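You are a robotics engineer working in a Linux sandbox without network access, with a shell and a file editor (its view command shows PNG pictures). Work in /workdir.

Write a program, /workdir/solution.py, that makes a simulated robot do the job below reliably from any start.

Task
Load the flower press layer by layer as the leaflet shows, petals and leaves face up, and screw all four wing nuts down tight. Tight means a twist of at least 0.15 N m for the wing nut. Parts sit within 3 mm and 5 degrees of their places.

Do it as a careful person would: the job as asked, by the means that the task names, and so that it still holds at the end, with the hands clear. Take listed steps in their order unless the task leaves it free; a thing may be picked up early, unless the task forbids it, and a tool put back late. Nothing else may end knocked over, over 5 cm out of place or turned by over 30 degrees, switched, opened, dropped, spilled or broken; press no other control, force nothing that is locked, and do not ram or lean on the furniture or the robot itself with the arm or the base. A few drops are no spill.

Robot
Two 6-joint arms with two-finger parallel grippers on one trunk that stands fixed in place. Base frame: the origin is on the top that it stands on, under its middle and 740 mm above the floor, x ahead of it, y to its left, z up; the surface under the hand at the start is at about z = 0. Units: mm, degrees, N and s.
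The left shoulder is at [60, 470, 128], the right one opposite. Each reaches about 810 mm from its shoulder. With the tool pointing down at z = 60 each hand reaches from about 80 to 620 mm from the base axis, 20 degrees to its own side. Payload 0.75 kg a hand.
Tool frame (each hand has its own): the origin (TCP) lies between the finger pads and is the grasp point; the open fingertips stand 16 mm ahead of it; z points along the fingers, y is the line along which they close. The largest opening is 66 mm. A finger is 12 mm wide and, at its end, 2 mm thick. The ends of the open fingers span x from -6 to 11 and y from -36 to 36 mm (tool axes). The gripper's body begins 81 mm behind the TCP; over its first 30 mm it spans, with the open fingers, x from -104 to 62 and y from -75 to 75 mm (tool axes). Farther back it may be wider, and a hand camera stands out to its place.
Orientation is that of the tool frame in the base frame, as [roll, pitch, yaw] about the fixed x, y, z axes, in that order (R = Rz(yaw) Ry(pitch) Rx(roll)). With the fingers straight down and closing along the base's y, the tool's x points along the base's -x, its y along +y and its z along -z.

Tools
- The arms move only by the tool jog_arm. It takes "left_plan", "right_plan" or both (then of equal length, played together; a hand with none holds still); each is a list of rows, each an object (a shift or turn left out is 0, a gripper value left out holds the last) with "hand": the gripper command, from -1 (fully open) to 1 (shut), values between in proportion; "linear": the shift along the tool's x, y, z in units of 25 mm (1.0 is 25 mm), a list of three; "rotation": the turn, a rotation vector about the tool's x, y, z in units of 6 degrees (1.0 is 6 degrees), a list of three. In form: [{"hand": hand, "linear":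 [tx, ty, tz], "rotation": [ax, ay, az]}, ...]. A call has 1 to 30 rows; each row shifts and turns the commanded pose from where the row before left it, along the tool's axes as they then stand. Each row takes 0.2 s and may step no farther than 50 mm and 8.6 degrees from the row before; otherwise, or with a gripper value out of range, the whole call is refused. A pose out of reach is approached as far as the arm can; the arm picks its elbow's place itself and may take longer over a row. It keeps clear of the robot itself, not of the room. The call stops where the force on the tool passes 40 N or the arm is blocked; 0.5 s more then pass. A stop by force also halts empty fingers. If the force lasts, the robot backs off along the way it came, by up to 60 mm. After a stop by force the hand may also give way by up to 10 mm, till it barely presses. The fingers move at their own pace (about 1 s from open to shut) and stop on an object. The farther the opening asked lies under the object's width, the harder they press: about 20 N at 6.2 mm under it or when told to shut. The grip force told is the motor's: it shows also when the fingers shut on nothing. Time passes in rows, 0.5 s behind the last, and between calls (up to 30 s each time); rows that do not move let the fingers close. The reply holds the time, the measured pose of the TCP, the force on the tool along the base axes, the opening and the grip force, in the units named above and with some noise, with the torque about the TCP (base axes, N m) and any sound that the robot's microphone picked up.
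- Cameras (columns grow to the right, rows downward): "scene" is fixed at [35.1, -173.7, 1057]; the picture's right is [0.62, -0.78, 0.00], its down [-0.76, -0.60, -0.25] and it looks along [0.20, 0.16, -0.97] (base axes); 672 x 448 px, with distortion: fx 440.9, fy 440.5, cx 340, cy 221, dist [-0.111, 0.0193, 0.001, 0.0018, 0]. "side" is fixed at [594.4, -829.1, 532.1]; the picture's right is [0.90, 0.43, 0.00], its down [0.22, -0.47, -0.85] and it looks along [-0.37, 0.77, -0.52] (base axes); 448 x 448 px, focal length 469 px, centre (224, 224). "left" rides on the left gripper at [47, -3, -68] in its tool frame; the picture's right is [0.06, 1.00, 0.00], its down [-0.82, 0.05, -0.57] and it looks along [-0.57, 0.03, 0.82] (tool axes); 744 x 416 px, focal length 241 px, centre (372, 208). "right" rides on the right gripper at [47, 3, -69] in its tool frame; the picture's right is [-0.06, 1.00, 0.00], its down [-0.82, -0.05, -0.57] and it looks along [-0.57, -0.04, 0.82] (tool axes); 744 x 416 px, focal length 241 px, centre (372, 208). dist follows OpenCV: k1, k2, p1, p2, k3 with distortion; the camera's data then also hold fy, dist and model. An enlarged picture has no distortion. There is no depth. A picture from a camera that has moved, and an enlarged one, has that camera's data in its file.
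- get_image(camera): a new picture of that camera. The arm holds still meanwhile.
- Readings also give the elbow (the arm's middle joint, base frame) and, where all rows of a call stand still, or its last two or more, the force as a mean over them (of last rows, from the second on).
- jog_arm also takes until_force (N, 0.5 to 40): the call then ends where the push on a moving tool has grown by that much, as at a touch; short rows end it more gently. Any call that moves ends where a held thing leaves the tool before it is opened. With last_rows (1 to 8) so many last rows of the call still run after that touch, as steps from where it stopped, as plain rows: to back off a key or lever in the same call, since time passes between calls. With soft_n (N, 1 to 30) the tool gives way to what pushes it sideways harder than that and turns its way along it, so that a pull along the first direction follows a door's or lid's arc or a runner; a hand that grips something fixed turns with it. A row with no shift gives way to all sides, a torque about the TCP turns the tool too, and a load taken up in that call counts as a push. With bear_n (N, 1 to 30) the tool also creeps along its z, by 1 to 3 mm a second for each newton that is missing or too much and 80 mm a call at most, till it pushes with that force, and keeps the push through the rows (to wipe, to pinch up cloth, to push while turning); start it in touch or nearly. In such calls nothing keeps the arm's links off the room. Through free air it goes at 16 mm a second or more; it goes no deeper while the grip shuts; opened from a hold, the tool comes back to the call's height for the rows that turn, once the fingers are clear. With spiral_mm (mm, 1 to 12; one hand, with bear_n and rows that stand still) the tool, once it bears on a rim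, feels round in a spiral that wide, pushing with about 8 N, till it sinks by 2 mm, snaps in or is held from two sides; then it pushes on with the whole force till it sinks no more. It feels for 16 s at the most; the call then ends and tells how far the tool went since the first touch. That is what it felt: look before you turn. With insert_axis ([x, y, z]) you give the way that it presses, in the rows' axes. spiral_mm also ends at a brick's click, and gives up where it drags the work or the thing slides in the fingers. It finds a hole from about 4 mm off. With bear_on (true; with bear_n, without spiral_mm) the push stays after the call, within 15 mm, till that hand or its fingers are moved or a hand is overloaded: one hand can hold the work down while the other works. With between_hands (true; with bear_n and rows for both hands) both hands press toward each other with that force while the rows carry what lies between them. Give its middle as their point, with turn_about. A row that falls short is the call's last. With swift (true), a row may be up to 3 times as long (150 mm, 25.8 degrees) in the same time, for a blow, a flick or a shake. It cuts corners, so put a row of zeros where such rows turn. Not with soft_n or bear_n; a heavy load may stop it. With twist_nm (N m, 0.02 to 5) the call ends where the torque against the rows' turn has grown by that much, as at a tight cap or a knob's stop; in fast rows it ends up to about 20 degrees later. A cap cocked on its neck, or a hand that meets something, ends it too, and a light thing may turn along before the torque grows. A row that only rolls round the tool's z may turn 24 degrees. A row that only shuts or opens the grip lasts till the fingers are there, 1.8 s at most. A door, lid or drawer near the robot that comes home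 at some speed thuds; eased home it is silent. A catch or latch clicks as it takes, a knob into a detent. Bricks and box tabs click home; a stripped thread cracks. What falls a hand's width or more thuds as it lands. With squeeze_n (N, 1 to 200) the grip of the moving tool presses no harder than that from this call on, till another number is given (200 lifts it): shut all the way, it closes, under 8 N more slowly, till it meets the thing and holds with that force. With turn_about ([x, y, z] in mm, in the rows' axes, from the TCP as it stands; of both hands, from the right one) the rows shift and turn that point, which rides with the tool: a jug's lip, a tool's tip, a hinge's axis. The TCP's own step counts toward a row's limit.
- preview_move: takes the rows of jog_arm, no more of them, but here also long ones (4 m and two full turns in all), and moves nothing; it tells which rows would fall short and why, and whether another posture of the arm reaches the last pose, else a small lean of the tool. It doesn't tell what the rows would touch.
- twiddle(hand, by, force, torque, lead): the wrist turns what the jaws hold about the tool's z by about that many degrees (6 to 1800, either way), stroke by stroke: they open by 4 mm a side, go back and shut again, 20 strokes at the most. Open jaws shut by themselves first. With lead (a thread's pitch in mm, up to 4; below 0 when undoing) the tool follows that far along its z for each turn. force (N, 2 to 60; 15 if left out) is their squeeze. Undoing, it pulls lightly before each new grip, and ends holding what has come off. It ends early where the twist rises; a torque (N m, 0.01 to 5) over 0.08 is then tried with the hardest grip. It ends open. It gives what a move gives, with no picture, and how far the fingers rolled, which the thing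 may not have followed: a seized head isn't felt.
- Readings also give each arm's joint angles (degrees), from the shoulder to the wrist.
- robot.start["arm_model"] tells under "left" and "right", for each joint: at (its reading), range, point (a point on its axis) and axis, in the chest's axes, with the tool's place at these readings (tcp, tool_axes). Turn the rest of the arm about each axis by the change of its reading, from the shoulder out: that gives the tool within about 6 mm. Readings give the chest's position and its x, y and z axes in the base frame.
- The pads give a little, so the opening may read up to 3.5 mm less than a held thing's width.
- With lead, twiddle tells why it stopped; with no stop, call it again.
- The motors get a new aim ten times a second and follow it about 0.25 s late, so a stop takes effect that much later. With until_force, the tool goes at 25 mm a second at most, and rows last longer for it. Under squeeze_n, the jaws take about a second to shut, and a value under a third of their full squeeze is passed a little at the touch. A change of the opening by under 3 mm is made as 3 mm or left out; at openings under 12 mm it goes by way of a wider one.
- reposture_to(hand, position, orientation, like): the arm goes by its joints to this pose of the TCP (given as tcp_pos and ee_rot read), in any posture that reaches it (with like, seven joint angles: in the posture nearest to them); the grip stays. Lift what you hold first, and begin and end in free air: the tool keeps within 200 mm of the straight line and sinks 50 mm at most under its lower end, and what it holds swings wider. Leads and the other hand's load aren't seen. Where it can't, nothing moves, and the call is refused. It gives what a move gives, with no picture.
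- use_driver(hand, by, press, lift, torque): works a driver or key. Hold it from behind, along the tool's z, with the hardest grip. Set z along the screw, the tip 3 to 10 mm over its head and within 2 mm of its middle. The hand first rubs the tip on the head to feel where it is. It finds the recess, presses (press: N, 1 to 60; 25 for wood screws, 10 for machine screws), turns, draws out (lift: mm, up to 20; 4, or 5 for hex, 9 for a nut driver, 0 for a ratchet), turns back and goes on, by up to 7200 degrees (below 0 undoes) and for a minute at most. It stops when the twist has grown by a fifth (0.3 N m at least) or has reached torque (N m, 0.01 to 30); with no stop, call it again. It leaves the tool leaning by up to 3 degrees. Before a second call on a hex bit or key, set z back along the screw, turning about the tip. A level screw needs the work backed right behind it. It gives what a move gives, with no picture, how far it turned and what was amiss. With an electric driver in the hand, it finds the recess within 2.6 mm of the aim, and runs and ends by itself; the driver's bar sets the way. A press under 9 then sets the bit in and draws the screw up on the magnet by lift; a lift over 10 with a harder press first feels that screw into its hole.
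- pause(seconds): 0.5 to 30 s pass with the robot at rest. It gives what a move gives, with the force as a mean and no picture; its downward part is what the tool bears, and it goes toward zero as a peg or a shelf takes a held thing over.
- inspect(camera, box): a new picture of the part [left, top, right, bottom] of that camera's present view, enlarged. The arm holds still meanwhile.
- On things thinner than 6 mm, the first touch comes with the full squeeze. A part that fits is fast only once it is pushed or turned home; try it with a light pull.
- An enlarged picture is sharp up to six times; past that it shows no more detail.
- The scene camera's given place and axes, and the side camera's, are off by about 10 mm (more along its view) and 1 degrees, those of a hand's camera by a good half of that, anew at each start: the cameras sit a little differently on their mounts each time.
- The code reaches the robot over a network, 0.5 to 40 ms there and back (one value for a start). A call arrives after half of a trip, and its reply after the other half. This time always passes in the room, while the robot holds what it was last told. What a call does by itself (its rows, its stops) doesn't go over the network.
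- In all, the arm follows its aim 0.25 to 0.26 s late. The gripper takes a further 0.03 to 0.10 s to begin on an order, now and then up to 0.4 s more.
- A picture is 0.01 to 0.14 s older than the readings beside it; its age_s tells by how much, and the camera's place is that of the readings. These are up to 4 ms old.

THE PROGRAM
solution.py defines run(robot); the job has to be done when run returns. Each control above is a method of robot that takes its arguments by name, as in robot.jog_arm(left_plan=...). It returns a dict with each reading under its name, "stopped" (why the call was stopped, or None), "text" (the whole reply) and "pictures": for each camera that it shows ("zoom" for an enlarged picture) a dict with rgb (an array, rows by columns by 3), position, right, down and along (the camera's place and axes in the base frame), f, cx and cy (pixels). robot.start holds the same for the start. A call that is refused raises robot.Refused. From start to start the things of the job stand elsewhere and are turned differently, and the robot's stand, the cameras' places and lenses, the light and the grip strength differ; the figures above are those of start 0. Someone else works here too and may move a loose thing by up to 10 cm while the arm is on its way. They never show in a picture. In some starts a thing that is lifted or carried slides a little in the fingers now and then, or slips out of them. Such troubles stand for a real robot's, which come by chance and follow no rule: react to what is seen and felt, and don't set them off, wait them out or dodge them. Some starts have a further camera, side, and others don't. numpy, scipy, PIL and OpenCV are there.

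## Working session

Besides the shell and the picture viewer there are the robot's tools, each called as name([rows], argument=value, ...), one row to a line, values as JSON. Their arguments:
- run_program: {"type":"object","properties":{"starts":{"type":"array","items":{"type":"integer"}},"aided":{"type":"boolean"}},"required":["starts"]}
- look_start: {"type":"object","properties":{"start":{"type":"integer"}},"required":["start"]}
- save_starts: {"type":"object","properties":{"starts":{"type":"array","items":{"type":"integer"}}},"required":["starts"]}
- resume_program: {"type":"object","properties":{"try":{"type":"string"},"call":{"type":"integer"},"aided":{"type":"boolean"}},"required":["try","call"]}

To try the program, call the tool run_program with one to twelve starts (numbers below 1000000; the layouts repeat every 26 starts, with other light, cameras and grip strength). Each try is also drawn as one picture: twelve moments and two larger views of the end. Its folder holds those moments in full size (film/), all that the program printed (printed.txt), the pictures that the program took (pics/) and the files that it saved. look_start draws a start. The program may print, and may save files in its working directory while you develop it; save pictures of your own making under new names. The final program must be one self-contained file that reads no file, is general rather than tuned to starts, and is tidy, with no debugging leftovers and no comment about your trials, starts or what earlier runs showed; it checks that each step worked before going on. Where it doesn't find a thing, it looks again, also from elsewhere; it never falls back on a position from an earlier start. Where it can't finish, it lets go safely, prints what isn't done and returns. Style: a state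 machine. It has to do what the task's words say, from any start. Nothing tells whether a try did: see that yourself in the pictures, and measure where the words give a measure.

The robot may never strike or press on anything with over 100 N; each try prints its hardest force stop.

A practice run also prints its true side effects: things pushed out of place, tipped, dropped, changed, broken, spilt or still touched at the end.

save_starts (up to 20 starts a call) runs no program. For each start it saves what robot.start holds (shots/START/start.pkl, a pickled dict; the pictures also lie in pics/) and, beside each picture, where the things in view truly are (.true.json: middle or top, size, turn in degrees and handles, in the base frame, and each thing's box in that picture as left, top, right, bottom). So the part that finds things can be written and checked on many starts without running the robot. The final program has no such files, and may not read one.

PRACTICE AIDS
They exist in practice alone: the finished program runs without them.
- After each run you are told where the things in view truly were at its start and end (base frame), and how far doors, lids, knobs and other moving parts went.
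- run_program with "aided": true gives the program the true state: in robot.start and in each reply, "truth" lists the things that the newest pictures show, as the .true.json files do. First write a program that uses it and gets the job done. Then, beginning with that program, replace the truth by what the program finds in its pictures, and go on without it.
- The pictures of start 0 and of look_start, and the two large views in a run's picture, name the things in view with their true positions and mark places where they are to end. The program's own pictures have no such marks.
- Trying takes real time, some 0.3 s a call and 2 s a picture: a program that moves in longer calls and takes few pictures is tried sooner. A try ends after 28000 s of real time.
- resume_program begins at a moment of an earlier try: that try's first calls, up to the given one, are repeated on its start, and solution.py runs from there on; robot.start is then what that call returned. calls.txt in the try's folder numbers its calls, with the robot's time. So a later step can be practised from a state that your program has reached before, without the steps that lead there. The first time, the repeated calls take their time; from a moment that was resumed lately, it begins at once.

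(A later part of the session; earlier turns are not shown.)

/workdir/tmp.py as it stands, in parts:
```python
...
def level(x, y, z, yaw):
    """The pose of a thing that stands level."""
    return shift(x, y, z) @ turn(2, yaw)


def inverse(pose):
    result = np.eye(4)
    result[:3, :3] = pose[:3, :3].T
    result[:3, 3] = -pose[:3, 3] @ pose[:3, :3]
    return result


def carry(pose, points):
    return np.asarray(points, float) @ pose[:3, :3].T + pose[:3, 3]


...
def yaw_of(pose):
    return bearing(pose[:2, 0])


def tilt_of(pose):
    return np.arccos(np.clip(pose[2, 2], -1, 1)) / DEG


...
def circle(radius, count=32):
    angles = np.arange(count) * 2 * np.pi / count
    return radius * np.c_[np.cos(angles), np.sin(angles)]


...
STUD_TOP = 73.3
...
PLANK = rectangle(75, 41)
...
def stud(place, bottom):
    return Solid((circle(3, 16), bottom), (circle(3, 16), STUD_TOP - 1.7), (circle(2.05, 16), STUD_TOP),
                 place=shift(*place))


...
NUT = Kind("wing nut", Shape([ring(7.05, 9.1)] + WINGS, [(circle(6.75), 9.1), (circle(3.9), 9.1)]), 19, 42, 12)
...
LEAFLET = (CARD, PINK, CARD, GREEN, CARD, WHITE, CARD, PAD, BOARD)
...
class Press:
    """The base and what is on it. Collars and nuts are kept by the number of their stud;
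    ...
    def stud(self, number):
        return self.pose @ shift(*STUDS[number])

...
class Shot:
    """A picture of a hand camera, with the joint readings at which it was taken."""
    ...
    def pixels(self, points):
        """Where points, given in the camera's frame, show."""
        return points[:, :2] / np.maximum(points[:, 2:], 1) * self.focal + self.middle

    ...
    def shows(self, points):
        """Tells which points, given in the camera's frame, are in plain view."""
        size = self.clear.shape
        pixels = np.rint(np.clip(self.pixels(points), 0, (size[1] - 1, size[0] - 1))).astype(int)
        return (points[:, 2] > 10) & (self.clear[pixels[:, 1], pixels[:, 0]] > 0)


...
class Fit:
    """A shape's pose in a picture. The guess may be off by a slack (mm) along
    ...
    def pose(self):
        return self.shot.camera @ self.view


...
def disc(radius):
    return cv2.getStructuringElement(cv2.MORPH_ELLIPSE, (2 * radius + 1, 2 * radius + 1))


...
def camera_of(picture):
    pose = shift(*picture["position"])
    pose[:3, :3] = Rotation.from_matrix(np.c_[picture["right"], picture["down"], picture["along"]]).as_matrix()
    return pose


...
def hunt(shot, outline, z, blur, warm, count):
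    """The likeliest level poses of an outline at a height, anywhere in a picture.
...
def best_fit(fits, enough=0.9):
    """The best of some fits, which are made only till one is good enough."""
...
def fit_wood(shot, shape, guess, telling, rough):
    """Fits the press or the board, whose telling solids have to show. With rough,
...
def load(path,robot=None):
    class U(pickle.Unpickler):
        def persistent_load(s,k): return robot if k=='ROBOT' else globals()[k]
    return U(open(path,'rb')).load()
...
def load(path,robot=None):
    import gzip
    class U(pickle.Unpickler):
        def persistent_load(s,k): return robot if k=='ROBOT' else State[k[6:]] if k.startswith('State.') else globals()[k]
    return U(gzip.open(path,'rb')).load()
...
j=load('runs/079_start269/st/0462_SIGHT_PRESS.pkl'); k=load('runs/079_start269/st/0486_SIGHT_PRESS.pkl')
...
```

```bash
cd /workdir; cat src/e_b_arm.py; cat src/f_find.py; cat dev/m.py; cat dev/l0.py
```

```text
# ---------------------------------------------------------------------------
# Moving an arm and looking with its camera
# ---------------------------------------------------------------------------
class Trouble(Exception):
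    """A step did not work."""


def camera_of(picture):
    pose = shift(*picture["position"])
    pose[:3, :3] = Rotation.from_matrix(np.c_[picture["right"], picture["down"], picture["along"]]).as_matrix()
    return pose


def eased(count):
    """Shares of a way, row by row, that begin and end gently."""
    share = np.arange(1, count + 1) / count
    return share ** 2 * (3 - 2 * share)


class Arm:
    """One arm. Its aim is the joint angles last commanded. The joints trail the
    aim by a lag, which is steady as long as the tool keeps going down; so every
    exact move comes from above. Its load is the part that it carries, and its
    hold that part's pose in the tool's frame."""

    APPROACH = (0.6, 1, 1, 0.65, 0.35, 0.15, 0.04, 0, 0)
    USUAL_LAG = np.array([0, 0.5, 0, 0, 0.2, 0])
    HUB = np.array([35, 0, 90, 0, 90])

    def __init__(self, robot, side, room):
        self.robot, self.side, self.room = robot, side, room
        self.opening = OPEN
        self.load, self.hold, self.width = None, None, 0
        self.lag = self.USUAL_LAG
        self.read(robot.start)
        self.aim, self.aim_known = self.joints - self.lag, False
        picture = robot.get_image(camera=side)["pictures"][side]
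        self.body = Body(side, inverse(forward(side, self.joints)[0]) @ camera_of(picture))
        self.lens = picture["f"], np.array([picture["cx"], picture["cy"]]), np.flip(picture["rgb"].shape[:2])

    def read(self, reply):
        told = shift(*reply[self.side + "_tcp_pos"])
        told[:3, :3] = Rotation.from_euler("xyz", reply[self.side + "_ee_rot"], degrees=True).as_matrix()
        self.joints = backward(self.side, told)
        if self.joints is None:
            self.joints = np.delete(reply[self.side + "_joint angles"], 2)
        self.gap = reply[self.side + "_finger_gap"]
        self.force = np.array(reply[self.side + "_wrist_force"])
        self.torque = np.array(reply[self.side + "_torque"])

    @property
    def tool(self):
        return self.body.tool(self.joints)

    @property
    def goal(self):
        return self.body.tool(self.aim + self.lag)

    @property
    def carried(self):
        """The pose of the load."""
        return self.tool @ self.hold

    @property
    def holds(self):
        """Whether the fingers are still as far apart as when they took the load."""
        return self.load is not None and self.gap > max(5, self.width - 3)

    def solve(self, tool):
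        """The readings for a tool pose; None where the arm cannot take it."""
        joints = self.body.joints(tool)
        if joints is None or (joints < JOINT_LOW[self.side]).any() or (joints > JOINT_HIGH).any():
            return None
        return joints

    def effort(self, tool, gap=OPEN, floor=0):
        """How ill a tool pose suits the arm and the room; infinite if it is out of reach."""
        joints = self.solve(tool)
        if joints is None:
            return np.inf
        return (strain(joints) + 5 * self.room.intrusion(carry(tool, HAND_POINTS), 4)
                + 3 * self.room.crowding(carry(tool, finger_points(gap)), floor))

    def permits(self, tool):
        """Asks the robot whether the arm may come down to a tool pose that is near its own body.
        The other arm does not count, since it will be parked."""
        way = min(((np.r_[place[:2], 0] - tool[:3, 3]) * [1, 1, 0] for place in (MAST, SHOULDERS[self.side])),
                  key=np.linalg.norm)
        if np.linalg.norm(way) > 190:
            return True
        joints = self.body.joints(shift(*way * 4 / np.linalg.norm(way)) @ tool)
        stops = [self.aim, np.r_[self.HUB, joints[5]], self.raised(joints, 90), joints]
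        rows = [self.row(*ends) for first, last in zip(stops, stops[1:])
                for ends in itertools.pairwise(np.linspace(first, last, 7))]
        answer = self.robot.preview_move(**{self.side + "_plan": rows})["text"]
        return "short" not in answer or "other arm" in answer

    def need(self, tool):
        joints = self.solve(tool)
        if joints is None:
            raise Trouble(f"the {self.side} arm cannot reach {np.rint(tool[:3, 3])}")
        return joints

    def over(self, tool, height):
        """A tool pose raised by a height, or by as much of it as the arm can."""
        tools = (shift(z=z) @ tool for z in np.linspace(height, 0, 5))
        return next((higher for higher in tools if self.solve(higher) is not None), tool)

    def row(self, first, last):
        """The row that takes the arm from one joint aim to another."""
        step = to_twist(inverse(forward(self.side, first)[0]) @ forward(self.side, last)[0])
        return {"hand": float(1 - 2 * self.opening / OPEN), "linear": (step[:3] / 25).round(6).tolist(),
                "rotation": (step[3:] / DEG / 6).round(6).tolist()}

    def send(self, aims, **options):
        """Plays joint aims, a row for each. Returns why the arm stopped short, or None."""
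        rows = []
        for aim in aims:
            whole = to_twist(inverse(forward(self.side, self.aim)[0]) @ forward(self.side, aim)[0])
            widest_turn = 23 if abs(aim - self.aim)[:5].max() < 1e-9 else 8.2
            count = 1 + int(max(np.linalg.norm(whole[:3]) / 46, np.linalg.norm(whole[3:]) / DEG / widest_turn))
            rows += [self.row(*ends) for ends in itertools.pairwise(np.linspace(self.aim, aim, count + 1))]
            self.aim = aim
        for first in range(0, len(rows), 30):
            reply = self.robot.jog_arm(**{self.side + "_plan": rows[first:first + 30]}, **options)
            self.read(reply)
            if reply["stopped"] or abs(self.joints - self.aim).max() > 6:
                self.aim, self.aim_known = self.joints, False
                return reply["stopped"] or "the arm fell short"
        return None

    def play(self, aims):
        stopped = self.send(aims)
        if stopped:
            raise Trouble(stopped)

    def renew_aim(self):
        """A stop leaves the commanded pose uncertain; in free air it is set anew."""
        if not self.aim_known:
            told = forward(self.side, self.aim)[0]
            try:
                self.read(self.robot.reposture_to(
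                    hand=self.side, position=told[:3, 3].tolist(), like=np.insert(self.aim, 2, 0).tolist(),
                    orientation=Rotation.from_matrix(told[:3, :3]).as_euler("xyz", degrees=True).tolist()))
                self.aim_known = True
            except self.robot.Refused:
                pass

    def line(self, tool, pace):
        """Aims along a straight line to a tool pose, at about so many mm a row."""
        first = self.goal
        way, swing = tool[:3, 3] - first[:3, 3], to_twist(inverse(first) @ tool) * [0, 0, 0, 1, 1, 1]
        count = 3 + int(max(np.linalg.norm(way) / pace, np.linalg.norm(swing) / DEG / 5))
        aims = []
        for share in eased(count):
            joints = self.body.joints(shift(*way * share) @ first @ from_twist(swing * share))
            if joints is None or (joints < JOINT_LOW[self.side] - 7)[1:3].any():
                break
            aims.append(joints - self.lag)
        return aims or [self.aim]

    def rise(self, height, pace=25):
        """Lifts the tool straight up to a height, or as far as the arm allows."""
        if self.tool[2, 3] < height - 8:
            self.play(self.line(shift(z=height + 8 - self.goal[2, 3]) @ self.goal, pace))
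            self.renew_aim()

    def swing(self, joints, rest=0):
        """Goes by the joints, which bows the way upward and outward."""
        target = joints - self.lag
        poses = [forward(self.side, aim)[0] for aim in np.linspace(self.aim, target, 7)]
        steps = np.array([to_twist(inverse(a) @ b) for a, b in zip(poses, poses[1:])])
        count = 3 + int(6 * max(np.linalg.norm(steps[:, :3], axis=1).max() / 30,
                                np.linalg.norm(steps[:, 3:], axis=1).max() / DEG / 5.4))
        legs = 1 + count // 28
        for end in np.linspace(self.aim, target, legs + 1)[1:]:
            aims = self.aim + np.outer(eased(min(28, count // legs + 2 * (legs > 1))), end - self.aim)
            self.play(list(aims) + [end] * (rest if np.allclose(end, target) else 0))

    def raised(self, joints, height):
        """The joints with the tool at a height or above. Where the arm cannot take it
        straight up, it goes toward the middle of the arm's reach, or the arm tips back."""
        tool = self.body.tool(joints)
        lift, reach = height - tool[2, 3], apart(tool, SHOULDERS[self.side])
        if lift <= 0:
            return joints
        inward = (tool[:3, 3] - SHOULDERS[self.side]) * [1, 1, 0] * (330 / reach - 1)
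        options = (self.solve(shift(*UP * lift + inward * share) @ tool) for share in (0, 0.15, 0.3, 0.5))
        tipped = np.maximum(joints - [0, lift / reach / DEG, 0, 0, 0, 0], JOINT_LOW[self.side])
        return next((option for option in options if option is not None), tipped)

    def route(self, joints):
        """The lowest way to some joints on which hand and load are clear of all things."""
        points = [HAND_POINTS, finger_points(self.gap)[::3]]
        if self.load:
            corners = carry(self.hold, self.load.shape.corners)
            points += [np.linspace(corners, corners.mean(0), 4).reshape(-1, 3)]
        points, here = np.vstack(points), self.aim + self.lag
        hubs = [np.r_[self.HUB, roll] for roll in (here[5], joints[5])]
        best = np.inf, None
        for height, by_hub in itertools.product((40, 60, 80, 100, 120, 145, 170, 200, 240), (False, True)):
            detour = height / 20 + 12 * by_hub
            if detour < best[0]:
                stops = [self.raised(here, height), *hubs * by_hub, self.raised(joints, height)]
                way = np.vstack([np.linspace(a, b, 2 + int(abs((b - a) * [3, 3, 3, 1, 1, 1]).max() / 7))
                                 for a, b in zip(stops, stops[1:])])
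                risk = sum(self.room.intrusion(carry(self.body.tool(q), points), 28) for q in way)
                best = min(best, (detour + risk / 2, stops), key=lambda option: option[0])
        return best[1]

    def travel(self, tool):
        """Goes to a tool pose, over all things on the way, and comes to rest."""
        joints = self.need(tool)
        stops = self.route(joints)
        height = self.body.tool(stops[0])[2, 3]
        self.rise(height)
        self.renew_aim()
        self.lag = self.USUAL_LAG
        for stop in stops[int(self.tool[2, 3] > height - 15):]:
            if min(abs(stop - joints).max(), abs(stop - self.aim - self.lag).max()) > 0.5:
                self.swing(stop)
        self.swing(joints, rest=2)
        self.lag = (self.joints - self.aim) * [0, 1, 1, 0, 1, 0]

    def settle(self, tool, tolerance=0.7, tries=6):
        """Comes down to a tool pose again and again, learning the lag, till it is there."""
        joints = self.need(tool)
        above = self.solve(shift(z=32) @ tool)
        lift = np.zeros(6) if above is None else above - joints
        lift[1] = min(lift[1], -2.5)
        for attempt in range(tries):
            self.play([joints - self.lag + lift * share for share in self.APPROACH])
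            lag, miss = self.joints - self.aim, self.tool[:3, 3] - tool[:3, 3]
            if np.hypot(*miss[:2]) < tolerance and abs(miss[2]) < 3:
                break
            self.lag = self.lag + (lag - self.lag) * (0.5 if attempt else 0.8)
        self.lag = lag

    def lower(self, tool, pace=9, **options):
        """Goes on down to a tool pose. Returns why it stopped short, or None."""
        aims = self.line(tool, pace)
        return self.send(aims + aims[-1:], **options)

    def creep(self, tool, pace=9):
        """Like lower, but the last mm are made step by step, and only till the tool touches."""
        friction = max(self.force[2], 3)
        stopped = self.lower(shift(z=3) @ tool, pace)
        for _ in range(6):
            over = self.tool[2, 3] - tool[2, 3]
            if stopped or over < 0.6 or self.force[2] > friction + 3.5:
                break
            stopped = self.send(self.line(shift(z=-min(over, 1.5)) @ self.goal, pace)[-1:])
        return stopped

    def ease(self):
        """Takes the downward push off the tool; the joints' friction keeps it in place."""
        for _ in range(3):
            self.play(self.line(shift(z=4) @ self.goal, 9)[-1:])
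            if self.force[2] < 2.5:
                break

    def lift_off(self):
        """Rises a little by the shoulder alone; the fingers swerve when all joints turn back at once."""
        self.play([self.aim - [0, angle, 0, 0, 0, 0] for angle in (1, 2, 3)])

    def stand_off(self, margin):
        """Draws the load out to a margin from the arm's own foot, where it could catch in rising."""
        corners = (carry(self.carried, self.load.shape.corners) - SHOULDERS[self.side]) * [1, 1, 0]
        nearest = min(corners, key=np.linalg.norm)
        if np.linalg.norm(nearest) < margin:
            self.play(self.line(shift(*nearest * (margin / np.linalg.norm(nearest) - 1)) @ self.goal, 8))

    def grip(self, opening, **options):
        self.opening = opening
        return self.send([self.aim], **options)

    def shoot(self, points=None, box=None):
        """A picture: the whole view, a box of it, or the part around some points."""
        focal, middle, size = self.lens
        if points is not None:
            seen = carry(inverse(self.tool @ self.body.mount), points)
            pixels = np.clip(seen[:, :2] / np.maximum(seen[:, 2:], 20) * focal + middle, 0, size)
            half = np.clip(max(np.ptp(pixels, axis=0) / size), 1 / 6, 1) * size / 2
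            centre = np.clip((pixels.min(0) + pixels.max(0)) / 2, half, size - half)
            box = np.r_[centre - half, centre + half] if half[0] < 0.45 * size[0] else None
        if box is None:
            picture = self.robot.get_image(camera=self.side)["pictures"][self.side]
        else:
            picture = self.robot.inspect(camera=self.side, box=[float(v) for v in box])["pictures"]["zoom"]
        shot = Shot(picture, self.joints, self.tool @ self.body.mount)
        shot.cover(fingers(self.gap, True), self.tool, 1)
        return shot

    def shoot_at(self, shape, pose, margin):
        """A picture of a thing and of a margin around it."""
        corners = carry(pose, shape.corners)
        return self.shoot(np.vstack([corners + offset for offset in at_height(rectangle(margin, margin), 0)]))

    def viewpoint(self, point, yaw, lean, distance):
        """The tool pose that has a point in the middle of the camera's free field."""
        tool = pointing_down(yaw, lean)
        return shift(*(point - carry(tool @ self.body.mount, np.array([0, -0.45, 0.893]) * distance))) @ tool


# ---------------------------------------------------------------------------
# Finding things in a picture
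# ---------------------------------------------------------------------------
def outline_points(outline, pitch):
    """Points along a convex outline about the origin, with their outward normals."""
    outline = outline[np.argsort(np.arctan2(outline[:, 1], outline[:, 0]))]
    points, normals = [], []
    for first, last in zip(outline, np.roll(outline, -1, axis=0)):
        length = np.linalg.norm(last - first)
        count = max(1, round(length / pitch))
        points += [first + (last - first) * (k + 0.5) / count for k in range(count)]
        normals += [np.arctan2(first[0] - last[0], last[1] - first[1]) / DEG] * count
    return np.array(points), np.array(normals)


def hunt(shot, outline, z, blur, warm, count):
    """The likeliest level poses of an outline at a height, anywhere in a picture.
    With warm, only edges count that are warmer in colour on their inside."""
    cell, size, border, step = 2.5, 320, 36, 5
    corner = shot.point(np.flip(shot.clear.shape) / 2, z)[:2] - size * cell / 2
    colours, seen = shot.top_view(corner, (size, size), cell, z)
    seen = cv2.erode(seen.astype(np.float32), np.ones((3, 3)))
    slopes = np.gradient(cv2.GaussianBlur(colours, (0, 0), 0.6), axis=(0, 1))
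    if warm:
        slopes = [slope[..., 1:2] - slope[..., :1] for slope in slopes]
    width = 2 * round(blur / cell) + 1
    edges = []
    for c, s in circle(1, 360 // step).astype(np.float32):
        across, along = c * slopes[0] + s * slopes[1], c * slopes[1] - s * slopes[0]
        strength = np.maximum(across[..., 0], 0) if warm else np.linalg.norm(across, axis=2)
        strength = np.maximum(strength - 1.5 * np.linalg.norm(along, axis=2), 0) * seen
        strength = cv2.dilate(strength / (strength + 0.04), np.ones((width, width)))
        edges.append(cv2.blur(strength, (width, width)) * seen)
    points, normals = outline_points(outline, 9)
    inner = size - 2 * border
    yaws = np.arange(0, 180, step)
    scores = np.zeros((len(yaws), inner, inner), np.float32)
    for score, yaw in zip(scores, yaws):
        cells = np.rint(points @ turn(2, yaw)[:2, :2].T / cell).astype(int) + border
        for (i, j), normal in zip(cells, normals):
            score += edges[round((normal + yaw) / step) % len(edges)][i:i + inner, j:j + inner]
    best, poses = scores.max(0) / len(points), []
    while len(poses) < count and best.max() > 0.25:
        i, j = np.unravel_index(best.argmax(), best.shape)
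        poses.append(level(*(corner + (np.array([i, j]) + border) * cell), 0, yaws[scores[:, i, j].argmax()]))
        cv2.circle(best, (int(j), int(i)), round(40 / cell), 0, -1)
    return poses


def best_fit(fits, enough=0.9):
    """The best of some fits, which are made only till one is good enough."""
    best = None
    for fit in fits:
        if best is None or fit.score > best.score:
            best = fit
        if best.score > enough:
            break
    return best


def fit_wood(shot, shape, guess, telling, rough):
    """Fits the press or the board, whose telling solids have to show. With rough,
    the camera may be off by several degrees."""
    def attempt(x, z):
        doubt = (20, 10, 4, 8) if rough else (8, 2, 0.7, 5)
        fit = Fit(shot, shape, guess @ shift(x, 0, z), 10, 5, doubt, warm=True)
        fit = Fit(shot, shape, fit.pose, 4, 2, doubt)
        fit.score = fit.score and min(fit.score, fit.share(telling) + 0.1)
        return fit

    return best_fit((attempt(x, z) for z in (0, -14, 14)[:1 + 2 * rough] for x in (0, -8, 8)), 0.85)


def specks(shot, things):
    """The kinds and places of small things on the mat: collars are of brass, wing nuts of steel."""
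    covered = off_mat(shot) & shot.clear
    for thing in things:
        covered &= 1 - shot.silhouette(thing.shape, thing.pose, shot.focal / 100)
    covered = cv2.morphologyEx(cv2.morphologyEx(covered, cv2.MORPH_OPEN, disc(1)), cv2.MORPH_CLOSE, disc(3))
    count, labels, boxes, middles = cv2.connectedComponentsWithStats(covered)
    yellowness = (shot.colours - colour_of_mat(shot)) @ [0, 1, -1]
    for label in range(1, count):
        left, top, width, height, area = boxes[label]
        point = shot.point(middles[label], 6)
        scale = carry(inverse(shot.camera), point)[2] / shot.focal
        whole = shot.clear[max(0, top - 8):top + height + 8, max(0, left - 8):left + width + 8].all()
        if whole and 70 < area * scale ** 2 < 900 and max(width, height) * scale < 50:
            yellow = np.percentile(yellowness[labels == label], 95)
            if not 0.12 < yellow < 0.35:
                yield NUT if yellow < 0.2 else COLLAR, point * [1, 1, 0]


def speck_on_board(shot, press):
    """The place of a stray collar (yellower than the wood) or wing nut (bluer) on the top board, or None."""
    view = inverse(shot.camera) @ press.pose
    points = at_height(np.mgrid[-71:72, -37:38].reshape(2, -1).T, press.top + 3)
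    points = points[~press.shape.hides(inverse(view)[:3, 3], points, 2) & shot.shows(carry(view, points))]
    yellowness = shot.sample(shot.pixels(carry(view, points))[None])[0] @ [0, 1, -1]
    yellowness -= np.median(yellowness)
    odd = points[yellowness > 0.4 if press.wanted is COLLAR else yellowness < -0.14]
    return carry(press.pose, np.median(odd, axis=0) - 3 * UP) if len(odd) > 40 else None


def fit_small_part(shot, kind, point):
    """Fits a collar or wing nut over a point, however it lies. A lying collar has so
    plain an outline that it fits a standing one too, so it counts for less."""
    def attempt(guess):
        turns = kind is NUT or tilt_of(guess) > 0
        doubt = (4, 1.5, 7 if tilt_of(guess) else 0.5, 12 if turns else 0.1)
        fit = Fit(shot, kind.shape, shift(*point) @ guess, 5, 15 * turns, doubt)
        fit.score -= 0.2 * (kind is COLLAR and turns)
        return fit

    rests = [(-9, DROOP, 0)] + [(-8, 0, roll) for roll in ROLLS] if kind is NUT else [(-4.5, 0, 0)]
    guesses = [turn(2, yaw) for yaw in range(0, 180, 30 if kind is NUT else 180)]
    guesses += [turn(2, heading) @ lying(kind, *rest) for rest in rests for heading in range(0, 360, 30)]
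    return best_fit(map(attempt, guesses), 0.85)


def fit_askew(shot, press):
    """Fits the wanted layer where it has caught on the studs."""
    def attempt(pitch, roll, slack):
        z = press.top + abs(pitch) + abs(roll) / 2 if pitch or roll else STUD_TOP
        guess = press.pose @ shift(z=z) @ turn(1, pitch) @ turn(0, roll)
        rough = Fit(shot, press.wanted.shape, guess, slack, 0.8 * slack, (10, 10, 10, 10))
        return Fit(shot, press.wanted.shape, rough.pose, 4, 3, (6, 6, 6, 6))

    return best_fit(itertools.starmap(attempt, itertools.product((20, -20, 0), (0, 30, -30), (10, 22))))


def colour_of_mat(shot):
    return np.median(shot.colours[(off_mat(shot) == 0) & (shot.clear > 0)], axis=0)


def tints(shot, view, points, mat):
    """How much redder, lighter and bluer than the mat some points of a thing are."""
    points = carry(view, points)
    colours = shot.sample(shot.pixels(points)[None])[0][shot.shows(points)] - mat
    return colours - colours[:, [1]] * [1, 0, 1]


def kind_of_sheet(fit, mat):
    """Tells the blotters apart by the tint of their petals or leaves, and the plain sheets by their own."""
    border = tints(fit.shot, fit.view, at_height(outline_points(SHEET * 0.88, 5)[0], 3), mat)
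    middle = tints(fit.shot, fit.view, lattice(3, (3, -50, 50, -12, 12), (3, -50, 50, -12, 12)), mat)
    if min(len(border), len(middle)) < 20:
        return None
    paper = np.median(border, axis=0)
    flora = middle[np.linalg.norm((middle - paper)[:, ::2], axis=1) > 0.12]
    if len(flora) > len(middle) / 4:
        tint, play = np.median(flora, axis=0)[::2], 0.45
        known = {(1.85, 0.6): PINK, (-0.18, -0.62): GREEN, (0.72, 0.17): WHITE}
    else:
        tint, play = paper[::2], 0.15
        known = {(0.46, -0.31): CARD, (0.48, 0.07): UPTURNED, (0.13, -0.18): UPTURNED,
                 (0.25, 0.04): PAD if paper[1] < -0.05 else UPTURNED}
    nearest = min(known, key=lambda usual: apart(usual, tint))
    return known[nearest] if apart(nearest, tint) < play else None
#!/usr/bin/env python3
"""montage: m.py out cols [scale] files..."""
import sys,numpy as np,cv2,os
out=sys.argv[1];cols=int(sys.argv[2]);sc=float(sys.argv[3]);fs=sys.argv[4:]
ims=[cv2.imread(f) for f in fs]
ims=[cv2.resize(i,None,fx=sc,fy=sc,interpolation=cv2.INTER_AREA if sc<1 else cv2.INTER_CUBIC) for i in ims]
H=max(i.shape[0] for i in ims);W=max(i.shape[1] for i in ims)
rows=(len(ims)+cols-1)//cols
M=np.zeros((H*rows,W*cols,3),np.uint8)
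for k,(i,f) in enumerate(zip(ims,fs)):
    cv2.putText(i,os.path.basename(f)[:-4],(3,14),0,0.5,(0,0,255),1)
    M[k//cols*H:k//cols*H+i.shape[0],k%cols*W:k%cols*W+i.shape[1]]=i
cv2.imwrite(out,M)
def load_shot(path):
    d=pickle.load(open(path,'rb'))
    rgb=cv2.imdecode(d['png'],1)
    s=Shot(dict(rgb=rgb,f=d['focal'],cx=d['middle'][0]+.5,cy=d['middle'][1]+.5),d['joints'],d['camera'])
    s.cover(fingers(d['gap'],True),d['tool'],1); s.n=d['n']; s.d=d
    return s
def shots_of(run,state,side=None):
    for f in sorted(glob.glob(f'/workdir/runs/{run}/sh/*.pkl')):
        d=pickle.load(open(f,'rb'))
        if d['state']==state and side in (None,d['side']): yield f
```

```bash
cd /workdir; P=runs/081_start316/pics; python3 dev/m.py v/a.jpg 3 0.75 $P/1200_zoom.png $P/1205_zoom.png $P/1206_zoom.png $P/1209_zoom.png $P/1210_zoom.png $P/1297_zoom.png; ls $P | sed -n '/^119/p;/^120/p;/^121/p' | grep png | tr '\n' ' '; cat $P/1206_zoom.json
```

```text
1190_zoom.png 1191_zoom.png 1192_zoom.png 119_zoom.png 1200_zoom.png 1205_zoom.png 1206_zoom.png 1209_zoom.png 1210_zoom.png 1212_zoom.png 1213_zoom.png 1214_zoom.png 1216_zoom.png 1218_zoom.png 121_zoom.png {"position": [116.1, -149.1, 201.2], "right": [-0.9087, 0.4173, -0.0009], "down": [0.3386, 0.7385, 0.583], "along": [0.2439, 0.5296, -0.8125], "f": 858.7, "cx": 334.4, "cy": 451.7, "age_s": 0.046}
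```

View /workdir/v/a.jpg

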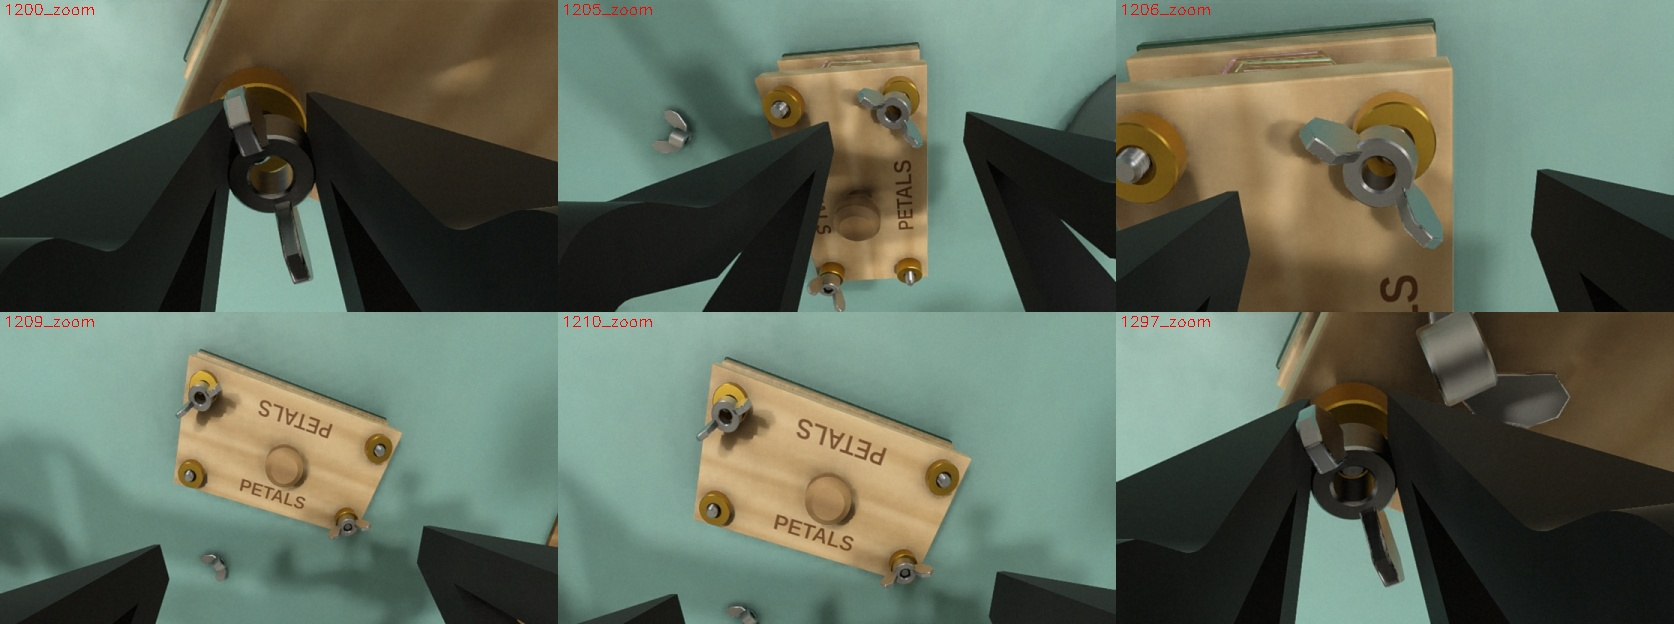

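```bash
cd /workdir; cat > dev/o3.py <<'EOF'
import json,glob,os,sys,time
np.set_printoptions(precision=2,suppress=True,linewidth=200)
def pic(run,n):
    f=f'/workdir/runs/{run}/pics/{n:03d}_zoom'; j=json.load(open(f+'.json')); j['rgb']=cv2.imread(f+'.png')[...,::-1].copy()
    s=Shot(j,None,camera_of(j))
    dark=(s.rgb.max(2)<45).astype(np.uint8); dark=cv2.morphologyEx(dark,cv2.MORPH_OPEN,disc(9)); s.clear&=1-cv2.dilate(dark,disc(5))
    return s
run='081_start316'
p=Press(LEAFLET); p.collars={0,1,2,3}
def press_in(n):
    s=pic(run,n)
    c=[]
    for g in hunt(s,PLANK,p.top-7,7,True,3):
        c.append(fit_wood(s,p.shape,g,[0,1],True))
    f=max(c,key=lambda f:f.score); return f
def draw(s,fit,shape,name):
    im=s.rgb[...,::-1].copy()
    for pt,h in zip(s.pixels(carry(fit.view,fit.edges.points)),fit.hits): cv2.circle(im,(int(pt[0]),int(pt[1])),1,(0,255,0) if h else (0,0,255),-1)
    cv2.imwrite(name,im)
if __name__=='__main__':
  for a,b in ((1205,1206),(1210,1210)):
    f=press_in(a); print(a,f.score,f.pose[:3,3],yaw_of(f.pose),tilt_of(f.pose))
    p.pose=f.pose; s=pic(run,b)
    for k in range(4):
        foot=p.stud(k)
        if not s.shows(carry(inverse(s.camera)@foot,np.array([[0,0,78.]]))).all(): continue
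        for tilt in (5,15):
            heights=np.linspace(p.top+9.5,STUD_TOP-2,3)[::-1]
            g=best_fit((Fit(s,NUT.shape,foot@level(0,0,z,yaw),3,10,(2,1,tilt,10)) for z in heights for yaw in range(0,180,20)),0.85)
            o=inverse(foot)@g.pose
            print('  stud',k,'tilt doubt',tilt,'%.2f'%g.score,o[:3,3],'tilt %.1f'%tilt_of(o))
            if g.score>0.4: draw(s,g,NUT.shape,f'v/n{b}_{k}_{tilt}.png')
EOF
cp solution.py /tmp/cur.py; cmp solution.py /tmp/final_081.py; cat solution.py dev/o3.py > tmp.py; rm -f v/n1*.png; python3 tmp.py; ls v/n1*
```

```text
1205 0.7542635512424407 [177.17 -55.86   2.58] 69.9831228342882 0.4853223062524996
  stud 1 tilt doubt 5 0.57 [ 0.41 -2.82 71.09] tilt 5.2
  stud 1 tilt doubt 15 0.75 [ 0.35 -2.39 70.81] tilt 6.9
1210 0.7430892585204817 [176.31 -49.03   3.77] 69.2750402193785 4.890222962674939
  stud 0 tilt doubt 5 0.56 [ 2.13  1.83 71.68] tilt 1.8
  stud 0 tilt doubt 15 0.62 [ 1.82  2.73 68.87] tilt 3.6
  stud 1 tilt doubt 5 0.55 [-2.54 -2.52 65.55] tilt 0.3
  stud 1 tilt doubt 15 0.53 [-2.14 -2.59 68.25] tilt 2.3
  stud 2 tilt doubt 5 0.46 [-1.49 -0.94 65.74] tilt 1.0
  stud 2 tilt doubt 15 0.42 [-2.91 -1.5  68.29] tilt 3.0
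  stud 3 tilt doubt 5 0.50 [ 2.81 -0.13 66.1 ] tilt 1.5
  stud 3 tilt doubt 15 0.49 [-1.67  0.54 68.62] tilt 4.2
v/n1206_1_15.png
v/n1206_1_5.png
v/n1210_0_15.png
v/n1210_0_5.png
v/n1210_1_15.png
v/n1210_1_5.png
v/n1210_2_15.png
v/n1210_2_5.png
v/n1210_3_15.png
v/n1210_3_5.png
```

```bash
cd /workdir; python3 dev/m.py v/a.jpg 2 1.2 v/n1206_1_5.png v/n1206_1_15.png runs/081_start316/pics/1200_zoom.png runs/081_start316/pics/1192_zoom.png
```

```text
(no output)
```

View /workdir/v/a.jpg

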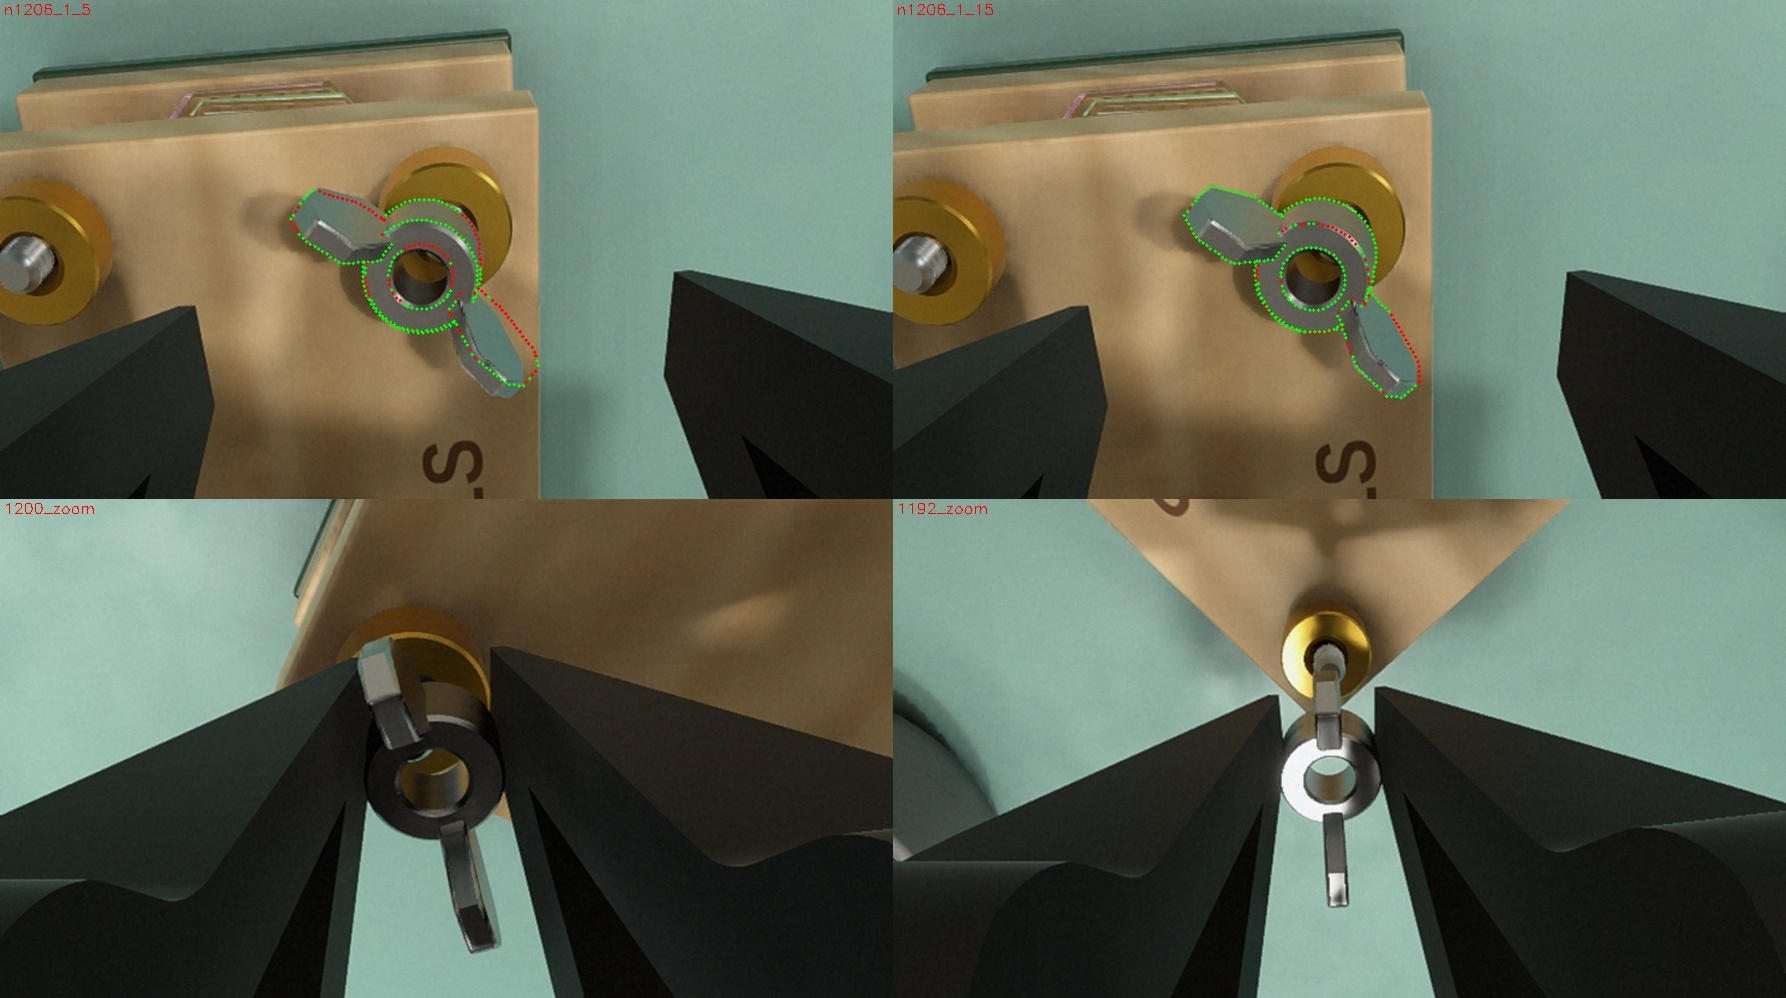

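```bash
cd /workdir; ls runs | tail -70 | tr '\n' ' '; echo; cat mk.sh; cat dev/hooks.py 2>/dev/null | head -150; ls dev
```

```text
055_start14 055_start16 055_start17 055_start18 055_start19 055_start20 055_start21 055_start24 055_start4 055_start8 056_start10 057_start4 058_start12 059_start208 059_start209 059_start210 059_start211 059_start212 059_start214 059_start215 059_start218 059_start219 059_start220 059_start224 059_start227 060_start215 061_start215 062_start215 063_start215 064_start215 065_start215 066_start215 067_start215 068_start215 069_start215 070_start215 071_start215 072_start215 073_start215 074_start262 074_start265 074_start268 074_start269 074_start273 074_start274 074_start275 074_start277 074_start278 074_start280 074_start281 074_start282 075_start269 075_start280 076_start269 077_start269 078_start269 079_start269 080_start269 081_start309 081_start310 081_start311 081_start312 081_start313 081_start314 081_start315 081_start316 081_start317 081_start318 081_start319 081_start320 
#!/bin/bash
# usage: mk.sh [python lines appended]   |  mk.sh final
cd /workdir
if [ "$1" = final ]; then cat src/*.py > solution.py; else (cat src/*.py dev/h.py dev/hook.py; for l in "$@"; do echo "$l"; done) > solution.py; fi
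python3 -m py_compile solution.py && wc -l solution.py
base0.py
bot1.py
c1.py
c2.py
d1.py
d2.py
d3.py
d4.py
e1.py
e2.py
e3.py
e4.py
e5.py
exp.py
f1.py
f2.py
f3.py
f4.py
f4b.py
f5.py
f6.py
f7.py
f8.py
g1.py
g2.py
g3.py
h.py
hook.py
k1.py
kin.py
l0.py
m.py
n0.py
n1.py
n2.py
n3.py
n4.py
n5.py
n6.py
n7.py
n8.py
names.py
o2.py
o3.py
o4.py
offs.py
ov.py
p0.py
p1.py
p2.py
p3.py
p4.py
plot.py
room.py
s1.py
s2.py
slips.py
sub.py
t1.py
t2.py
vis0.py
x.py
x1.py
x2.py
x3.py
```

```bash
cd /workdir; cat dev/h.py dev/hook.py | head -170; grep -n "START_NUT" -A0 runs/059_start224/trace.txt | head -40
```

```text
import pickle,os,sys,time,glob
np.set_printoptions(precision=2,suppress=True,linewidth=200)
def D(t): return t*[1,1,1,1/DEG,1/DEG,1/DEG]
class Proxy:
    """counts calls, keeps newest truth"""
    def __init__(s,r,n=0): s.r=r; s.n=n; s.start=r.start; s.Refused=r.Refused; s.truth=r.start.get('truth'); s.t=r.start.get('t',0); s.last=None
    def __getattr__(s,k):
        f=getattr(s.r,k)
        def g(**a):
            s.n+=1; x=f(**a); s.t=x.get('t',s.t); s.last=x
            with open('log.txt','a') as o:
                sd='left' if ('left_plan' in a or a.get('hand')=='left' or a.get('camera')=='left') else 'right'
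                extra=[l for l in x['text'].split('\n') if not l.startswith(('t:','left_','right_','chest','left joints','right joints','stops so far'))]
                print(s.n,k,s.t,sd,len(a.get(sd+'_plan',[])),{u:v for u,v in a.items() if not u.endswith('plan') and u not in('box','like','orientation','position','camera')},*[x.get(sd+u,'') for u in('_tcp_pos','_joint angles','_wrist_force','_torque','_finger_gap','_grip_force')],*(extra if k not in('inspect','get_image') else []),file=o)
            if x.get('truth') is not None and x.get('pictures'): s.truth=x['truth']
            if x.get('stopped') and 'held thing' not in x['stopped']: print(f'   [{s.n}] {k} stopped:',x['stopped'][:150])
            if x.get('sound') or 'ound' in x['text'].replace('round','').replace('found',''): print(f'   [{s.n}] sound:',[l for l in x['text'].split('\n') if 'ound' in l])
            return x
        return g
def _named(): return {id(v):k for k,v in globals().items() if isinstance(v,Shape) or (isinstance(v,type) and v.__module__==Shape.__module__)}
def dump(obj,path):
    N=_named()
    class P(pickle.Pickler):
        def persistent_id(s,o):
            if isinstance(o,Proxy): return 'ROBOT'
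            return N.get(id(o))
    with open(path,'wb') as f: P(f,4).dump(obj)
def load(path,robot=None):
    class U(pickle.Unpickler):
        def persistent_load(s,k): return robot if k=='ROBOT' else globals()[k]
    return U(open(path,'rb')).load()
def overlay(fit,text=''):
    im=np.ascontiguousarray(fit.shot.rgb[...,::-1]).copy()
    if fit.count>=12:
        for p,o in zip(fit.shot.pixels(carry(fit.view,fit.edges.points)),fit.hits): cv2.circle(im,tuple(np.round(p*16).astype(int)),14,(0,255,0) if o else (0,0,255),-1,cv2.LINE_AA,4)
    cv2.putText(im,f'{text} s={fit.score:.2f} n={fit.count}',(3,410),0,.6,(255,0,255),2)
    return im
def P6(T): return '(%.1f %.1f %.1f y%.1f t%.1f)'%(*T[:3,3],yaw_of(T),tilt_of(T))
def keep(robot,fit,text):
    os.makedirs('ov',exist_ok=True); cv2.imwrite(f'ov/{robot.n:04d}_{text}.jpg',overlay(fit,text))
    print(f'  [{robot.n}] {text} s={fit.score:.2f} n={fit.count} {P6(fit.pose)}')
def true_of(robot,name,pose):
    c=[t for t in robot.truth or [] if name in t['name']]
    if not c: return None
    t=min(c,key=lambda t:np.hypot(*(np.array(t['centre'][:2])-pose[:2,3])))
    return {k:v for k,v in t.items() if k not in('box','size')}


# ======== development hooks ========
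STOP_AT=None
def _named(): return {id(v):k for k,v in globals().items() if isinstance(v,(Shape,Kind)) or (isinstance(v,type) and v.__module__==Shape.__module__)}
def dump(obj,path):
    N=_named()
    class P(pickle.Pickler):
        def persistent_id(s,o):
            if isinstance(o,Proxy): return 'ROBOT'
            if isinstance(o,State): return 'State.'+o.name
            return N.get(id(o))
    import gzip
    with gzip.open(path,'wb',1) as f: P(f,4).dump(obj)
def load(path,robot=None):
    import gzip
    class U(pickle.Unpickler):
        def persistent_load(s,k): return robot if k=='ROBOT' else State[k[6:]] if k.startswith('State.') else globals()[k]
    return U(gzip.open(path,'rb')).load()
def LOG(*a):
    with open('trace.txt','a') as o: print(f'[{JOB.robot.n} {JOB.robot.t:.0f}s]',*a,file=o)
def _shape_name(sh):
    for k in (CARD,PINK,GREEN,WHITE,PAD,BOARD,COLLAR,NUT):
        if k.shape is sh: return k.name.replace(' ','_')
    return 'press' if len(sh.solids)>3 else 'stud' if len(sh.solids)==1 else 'fingers'
JOB=None
def install(job):
    global JOB; JOB=job
    os.makedirs('ov',exist_ok=True); os.makedirs('st',exist_ok=True); os.makedirs('sh',exist_ok=True)
    best={}
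    def flush():
        for (n,name),(f,who) in best.items():
            cv2.imwrite(f'ov/{n:04d}_{name}.jpg',overlay(f,f'{n} {who} {name}'))
            with open('trace.txt','a') as o: print(f'    [{n}] {who} {name} s={f.score:.2f} n={f.count} {P6(f.pose)}',getattr(f,'looks',''),file=o)
        best.clear()
    init=Fit.__init__
    def fit_init(s,shot,shape,guess,*a,**k):
        init(s,shot,shape,guess,*a,**k); key=(shot.n,_shape_name(shape))
        fr=sys._getframe(1)
        while fr.f_code.co_name in('<genexpr>','best_fit','attempt','fit_wood','spot','spot_nut'): fr=fr.f_back
        if key not in best or s.score>=best[key][0].score: best[key]=(s,fr.f_code.co_name)
    Fit.__init__=fit_init
    shoot=Arm.shoot
    def arm_shoot(a,*x,**k):
        flush(); s=shoot(a,*x,**k); s.n=job.robot.n
        with open(f'sh/{s.n:04d}.pkl','wb') as f: pickle.dump(dict(n=s.n,side=a.side,joints=s.joints,camera=s.camera,focal=s.focal,middle=s.middle,gap=a.gap,tool=a.tool,state=job.state.name,box=k.get('box'),truth=job.robot.truth,png=cv2.imencode('.jpg',s.rgb,[1,97,cv2.IMWRITE_JPEG_SAMPLING_FACTOR,cv2.IMWRITE_JPEG_SAMPLING_FACTOR_444])[1]),f)
        return s
    Arm.shoot=arm_shoot
    creep=Arm.creep
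    def arm_creep(a,tool,*x):
        n=job.robot.n; r=creep(a,tool,*x); flush(); LOG('   creep',job.robot.n-n,'calls, miss',a.tool[:3,3]-tool[:3,3]); return r
    Arm.creep=arm_creep
    def wrapstate(st):
        f=getattr(Job,st.name.lower())
        def g(self):
            flush()
            if st is not State.CHOOSE:
                LOG('==',st.name,self.arm.side,'L%d C%d N%d'%(len(self.press.layers),len(self.press.collars),len(self.press.nuts)),P6(self.press.pose) if self.press.pose is not None else '')
                dump(self,f'st/{self.robot.n:04d}_{st.name}.pkl')
                if STOP_AT and STOP_AT(self): print('stop at',st.name,self.robot.n,self.robot.t); return State.DONE
            try: return f(self)
            except Trouble as e: flush(); LOG('!! TROUBLE',e); print(f'[{self.robot.n}]',end=' '); raise
            finally:
                flush()
                if st is State.SURVEY: LOG('parts',*[f'{p.kind.name}{P6(p.pose)}' for p in self.parts if (p.kind in SHEETS)==(self.arm is self.left)])
                if st is State.CALIBRATE: LOG('misfits',np.round(self.calibration.misfits),self.arm.body.errors)
        setattr(Job,st.name.lower(),g)
    for st in State:
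        if st is not State.DONE: wrapstate(st)
RESUME=None; FIX=None
def run(robot):
    if RESUME:
        n=int(os.path.basename(RESUME)[:4]); robot=Proxy(robot,n); job=load(RESUME,robot); job.mind(); job.troubles=Counter(); job.choices=Counter(); FIX and FIX(job)
    else: robot=Proxy(robot); job=Job(robot)
    install(job); job.run(); print('calls',robot.n,'time',robot.t)
def OLD(job,trouble=0):
    job.stud_checked,job.lost_at=True,None; job.press.loose=job.loose
    for a in (job.left,job.right): a.width=58 if a.load and a.load.kind in SHEETS else 12
    job.troubles[job.press.progress]=trouble
def OLD(job,trouble=0):
    job.attempts=[job.origin] if job.arm.load else []
    job.troubles[job.press.progress]=trouble
def SHEET_DROPS(job,offsets):
    """practice only: lets sheets fall near the press, to see what the program makes of it"""
    job.drops=list(offsets); job.dropped=set()
def _install_drops():
    line_up=Job.line_up
    def f(s,goal,grip):
        k=len(s.press.layers)
        if getattr(s,'drops',None) and k not in s.dropped and s.arm.load.kind in SHEETS:
            s.dropped.add(k); x,y,yaw=s.drops.pop(0)
            s.arm.travel(goal@level(x,y,20,yaw)@grip); s.arm.grip(OPEN); s.robot.pause(seconds=1); s.robot.get_image(camera='side')
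            raise Trouble(f'practice drop {x,y,yaw}')
        return line_up(s,goal,grip)
    Job.line_up=f
    hold_over=Job.hold_over
    def g(s,number,wrist):
        k=s.press.progress
        if getattr(s,'small_drops',None) and k not in s.dropped:
            s.dropped.add(k); x,y,h=s.small_drops.pop(0); a=s.arm
            t=easiest([(0,s.press.pose@level(x,y,s.press.top+h,yaw)@inverse(a.hold)) for yaw in range(0,360,20)],lambda t:a.effort(t,40,s.press.top+2),500)
            a.travel(shift(z=30)@t); a.lower(t); a.grip(40)
            raise Trouble(f'practice drop {x,y,h}')
        return hold_over(s,number,wrist)
    Job.hold_over=g
_install_drops()
def SMALL_DROPS(job,offsets): job.small_drops=list(offsets); job.dropped=set()
def NEXT_OF(items):
    p='/workdir/counter.txt'; k=int(open(p).read()); open(p,'w').write(str(k+1)); return items[k]
def STACK(job):
    """practice only: logs where the sheets in the press truly lie"""
    tr=job.robot.truth or []; b=[t for t in tr if t['name']=='press base']
    if not b: return
    B=level(*b[0]['centre'][:2],0,(b[0]['yaw']+90)%180-90)
    s=sorted([t for t in tr if t['name'] in('press card','blotter','press pad') and apart(np.array(t['centre']),B)<15],key=lambda t:t['centre'][2])
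    LOG('STACK',b[0]['centre'],b[0]['yaw'],*['z%d(%.1f %.1f %d)'%(t['centre'][2],*carry(inverse(B),t['centre'])[:2],(t['yaw']-b[0]['yaw']+90)%180-90) for t in s])
def _install_stack():
    sight=Job.sight
    def f(s,slack):
        sight(s,slack)
        if s.state is State.SIGHT_PRESS: STACK(s)
    Job.sight=f
    let_go=Job.let_go
    def g(s,pose):
280:[733 1087s] == START_NUT right L9 C4 N0 (208.4 -64.7 1.6 y52.8 t0.0)
--
304:[842 1280s] == START_NUT right L9 C4 N1 (208.2 -64.7 0.5 y52.4 t0.0)
--
328:[962 1508s] == START_NUT right L9 C4 N2 (208.9 -64.8 0.9 y53.3 t0.0)
--
352:[1076 1724s] == START_NUT right L9 C4 N3 (208.6 -66.4 1.0 y54.1 t0.0)
```

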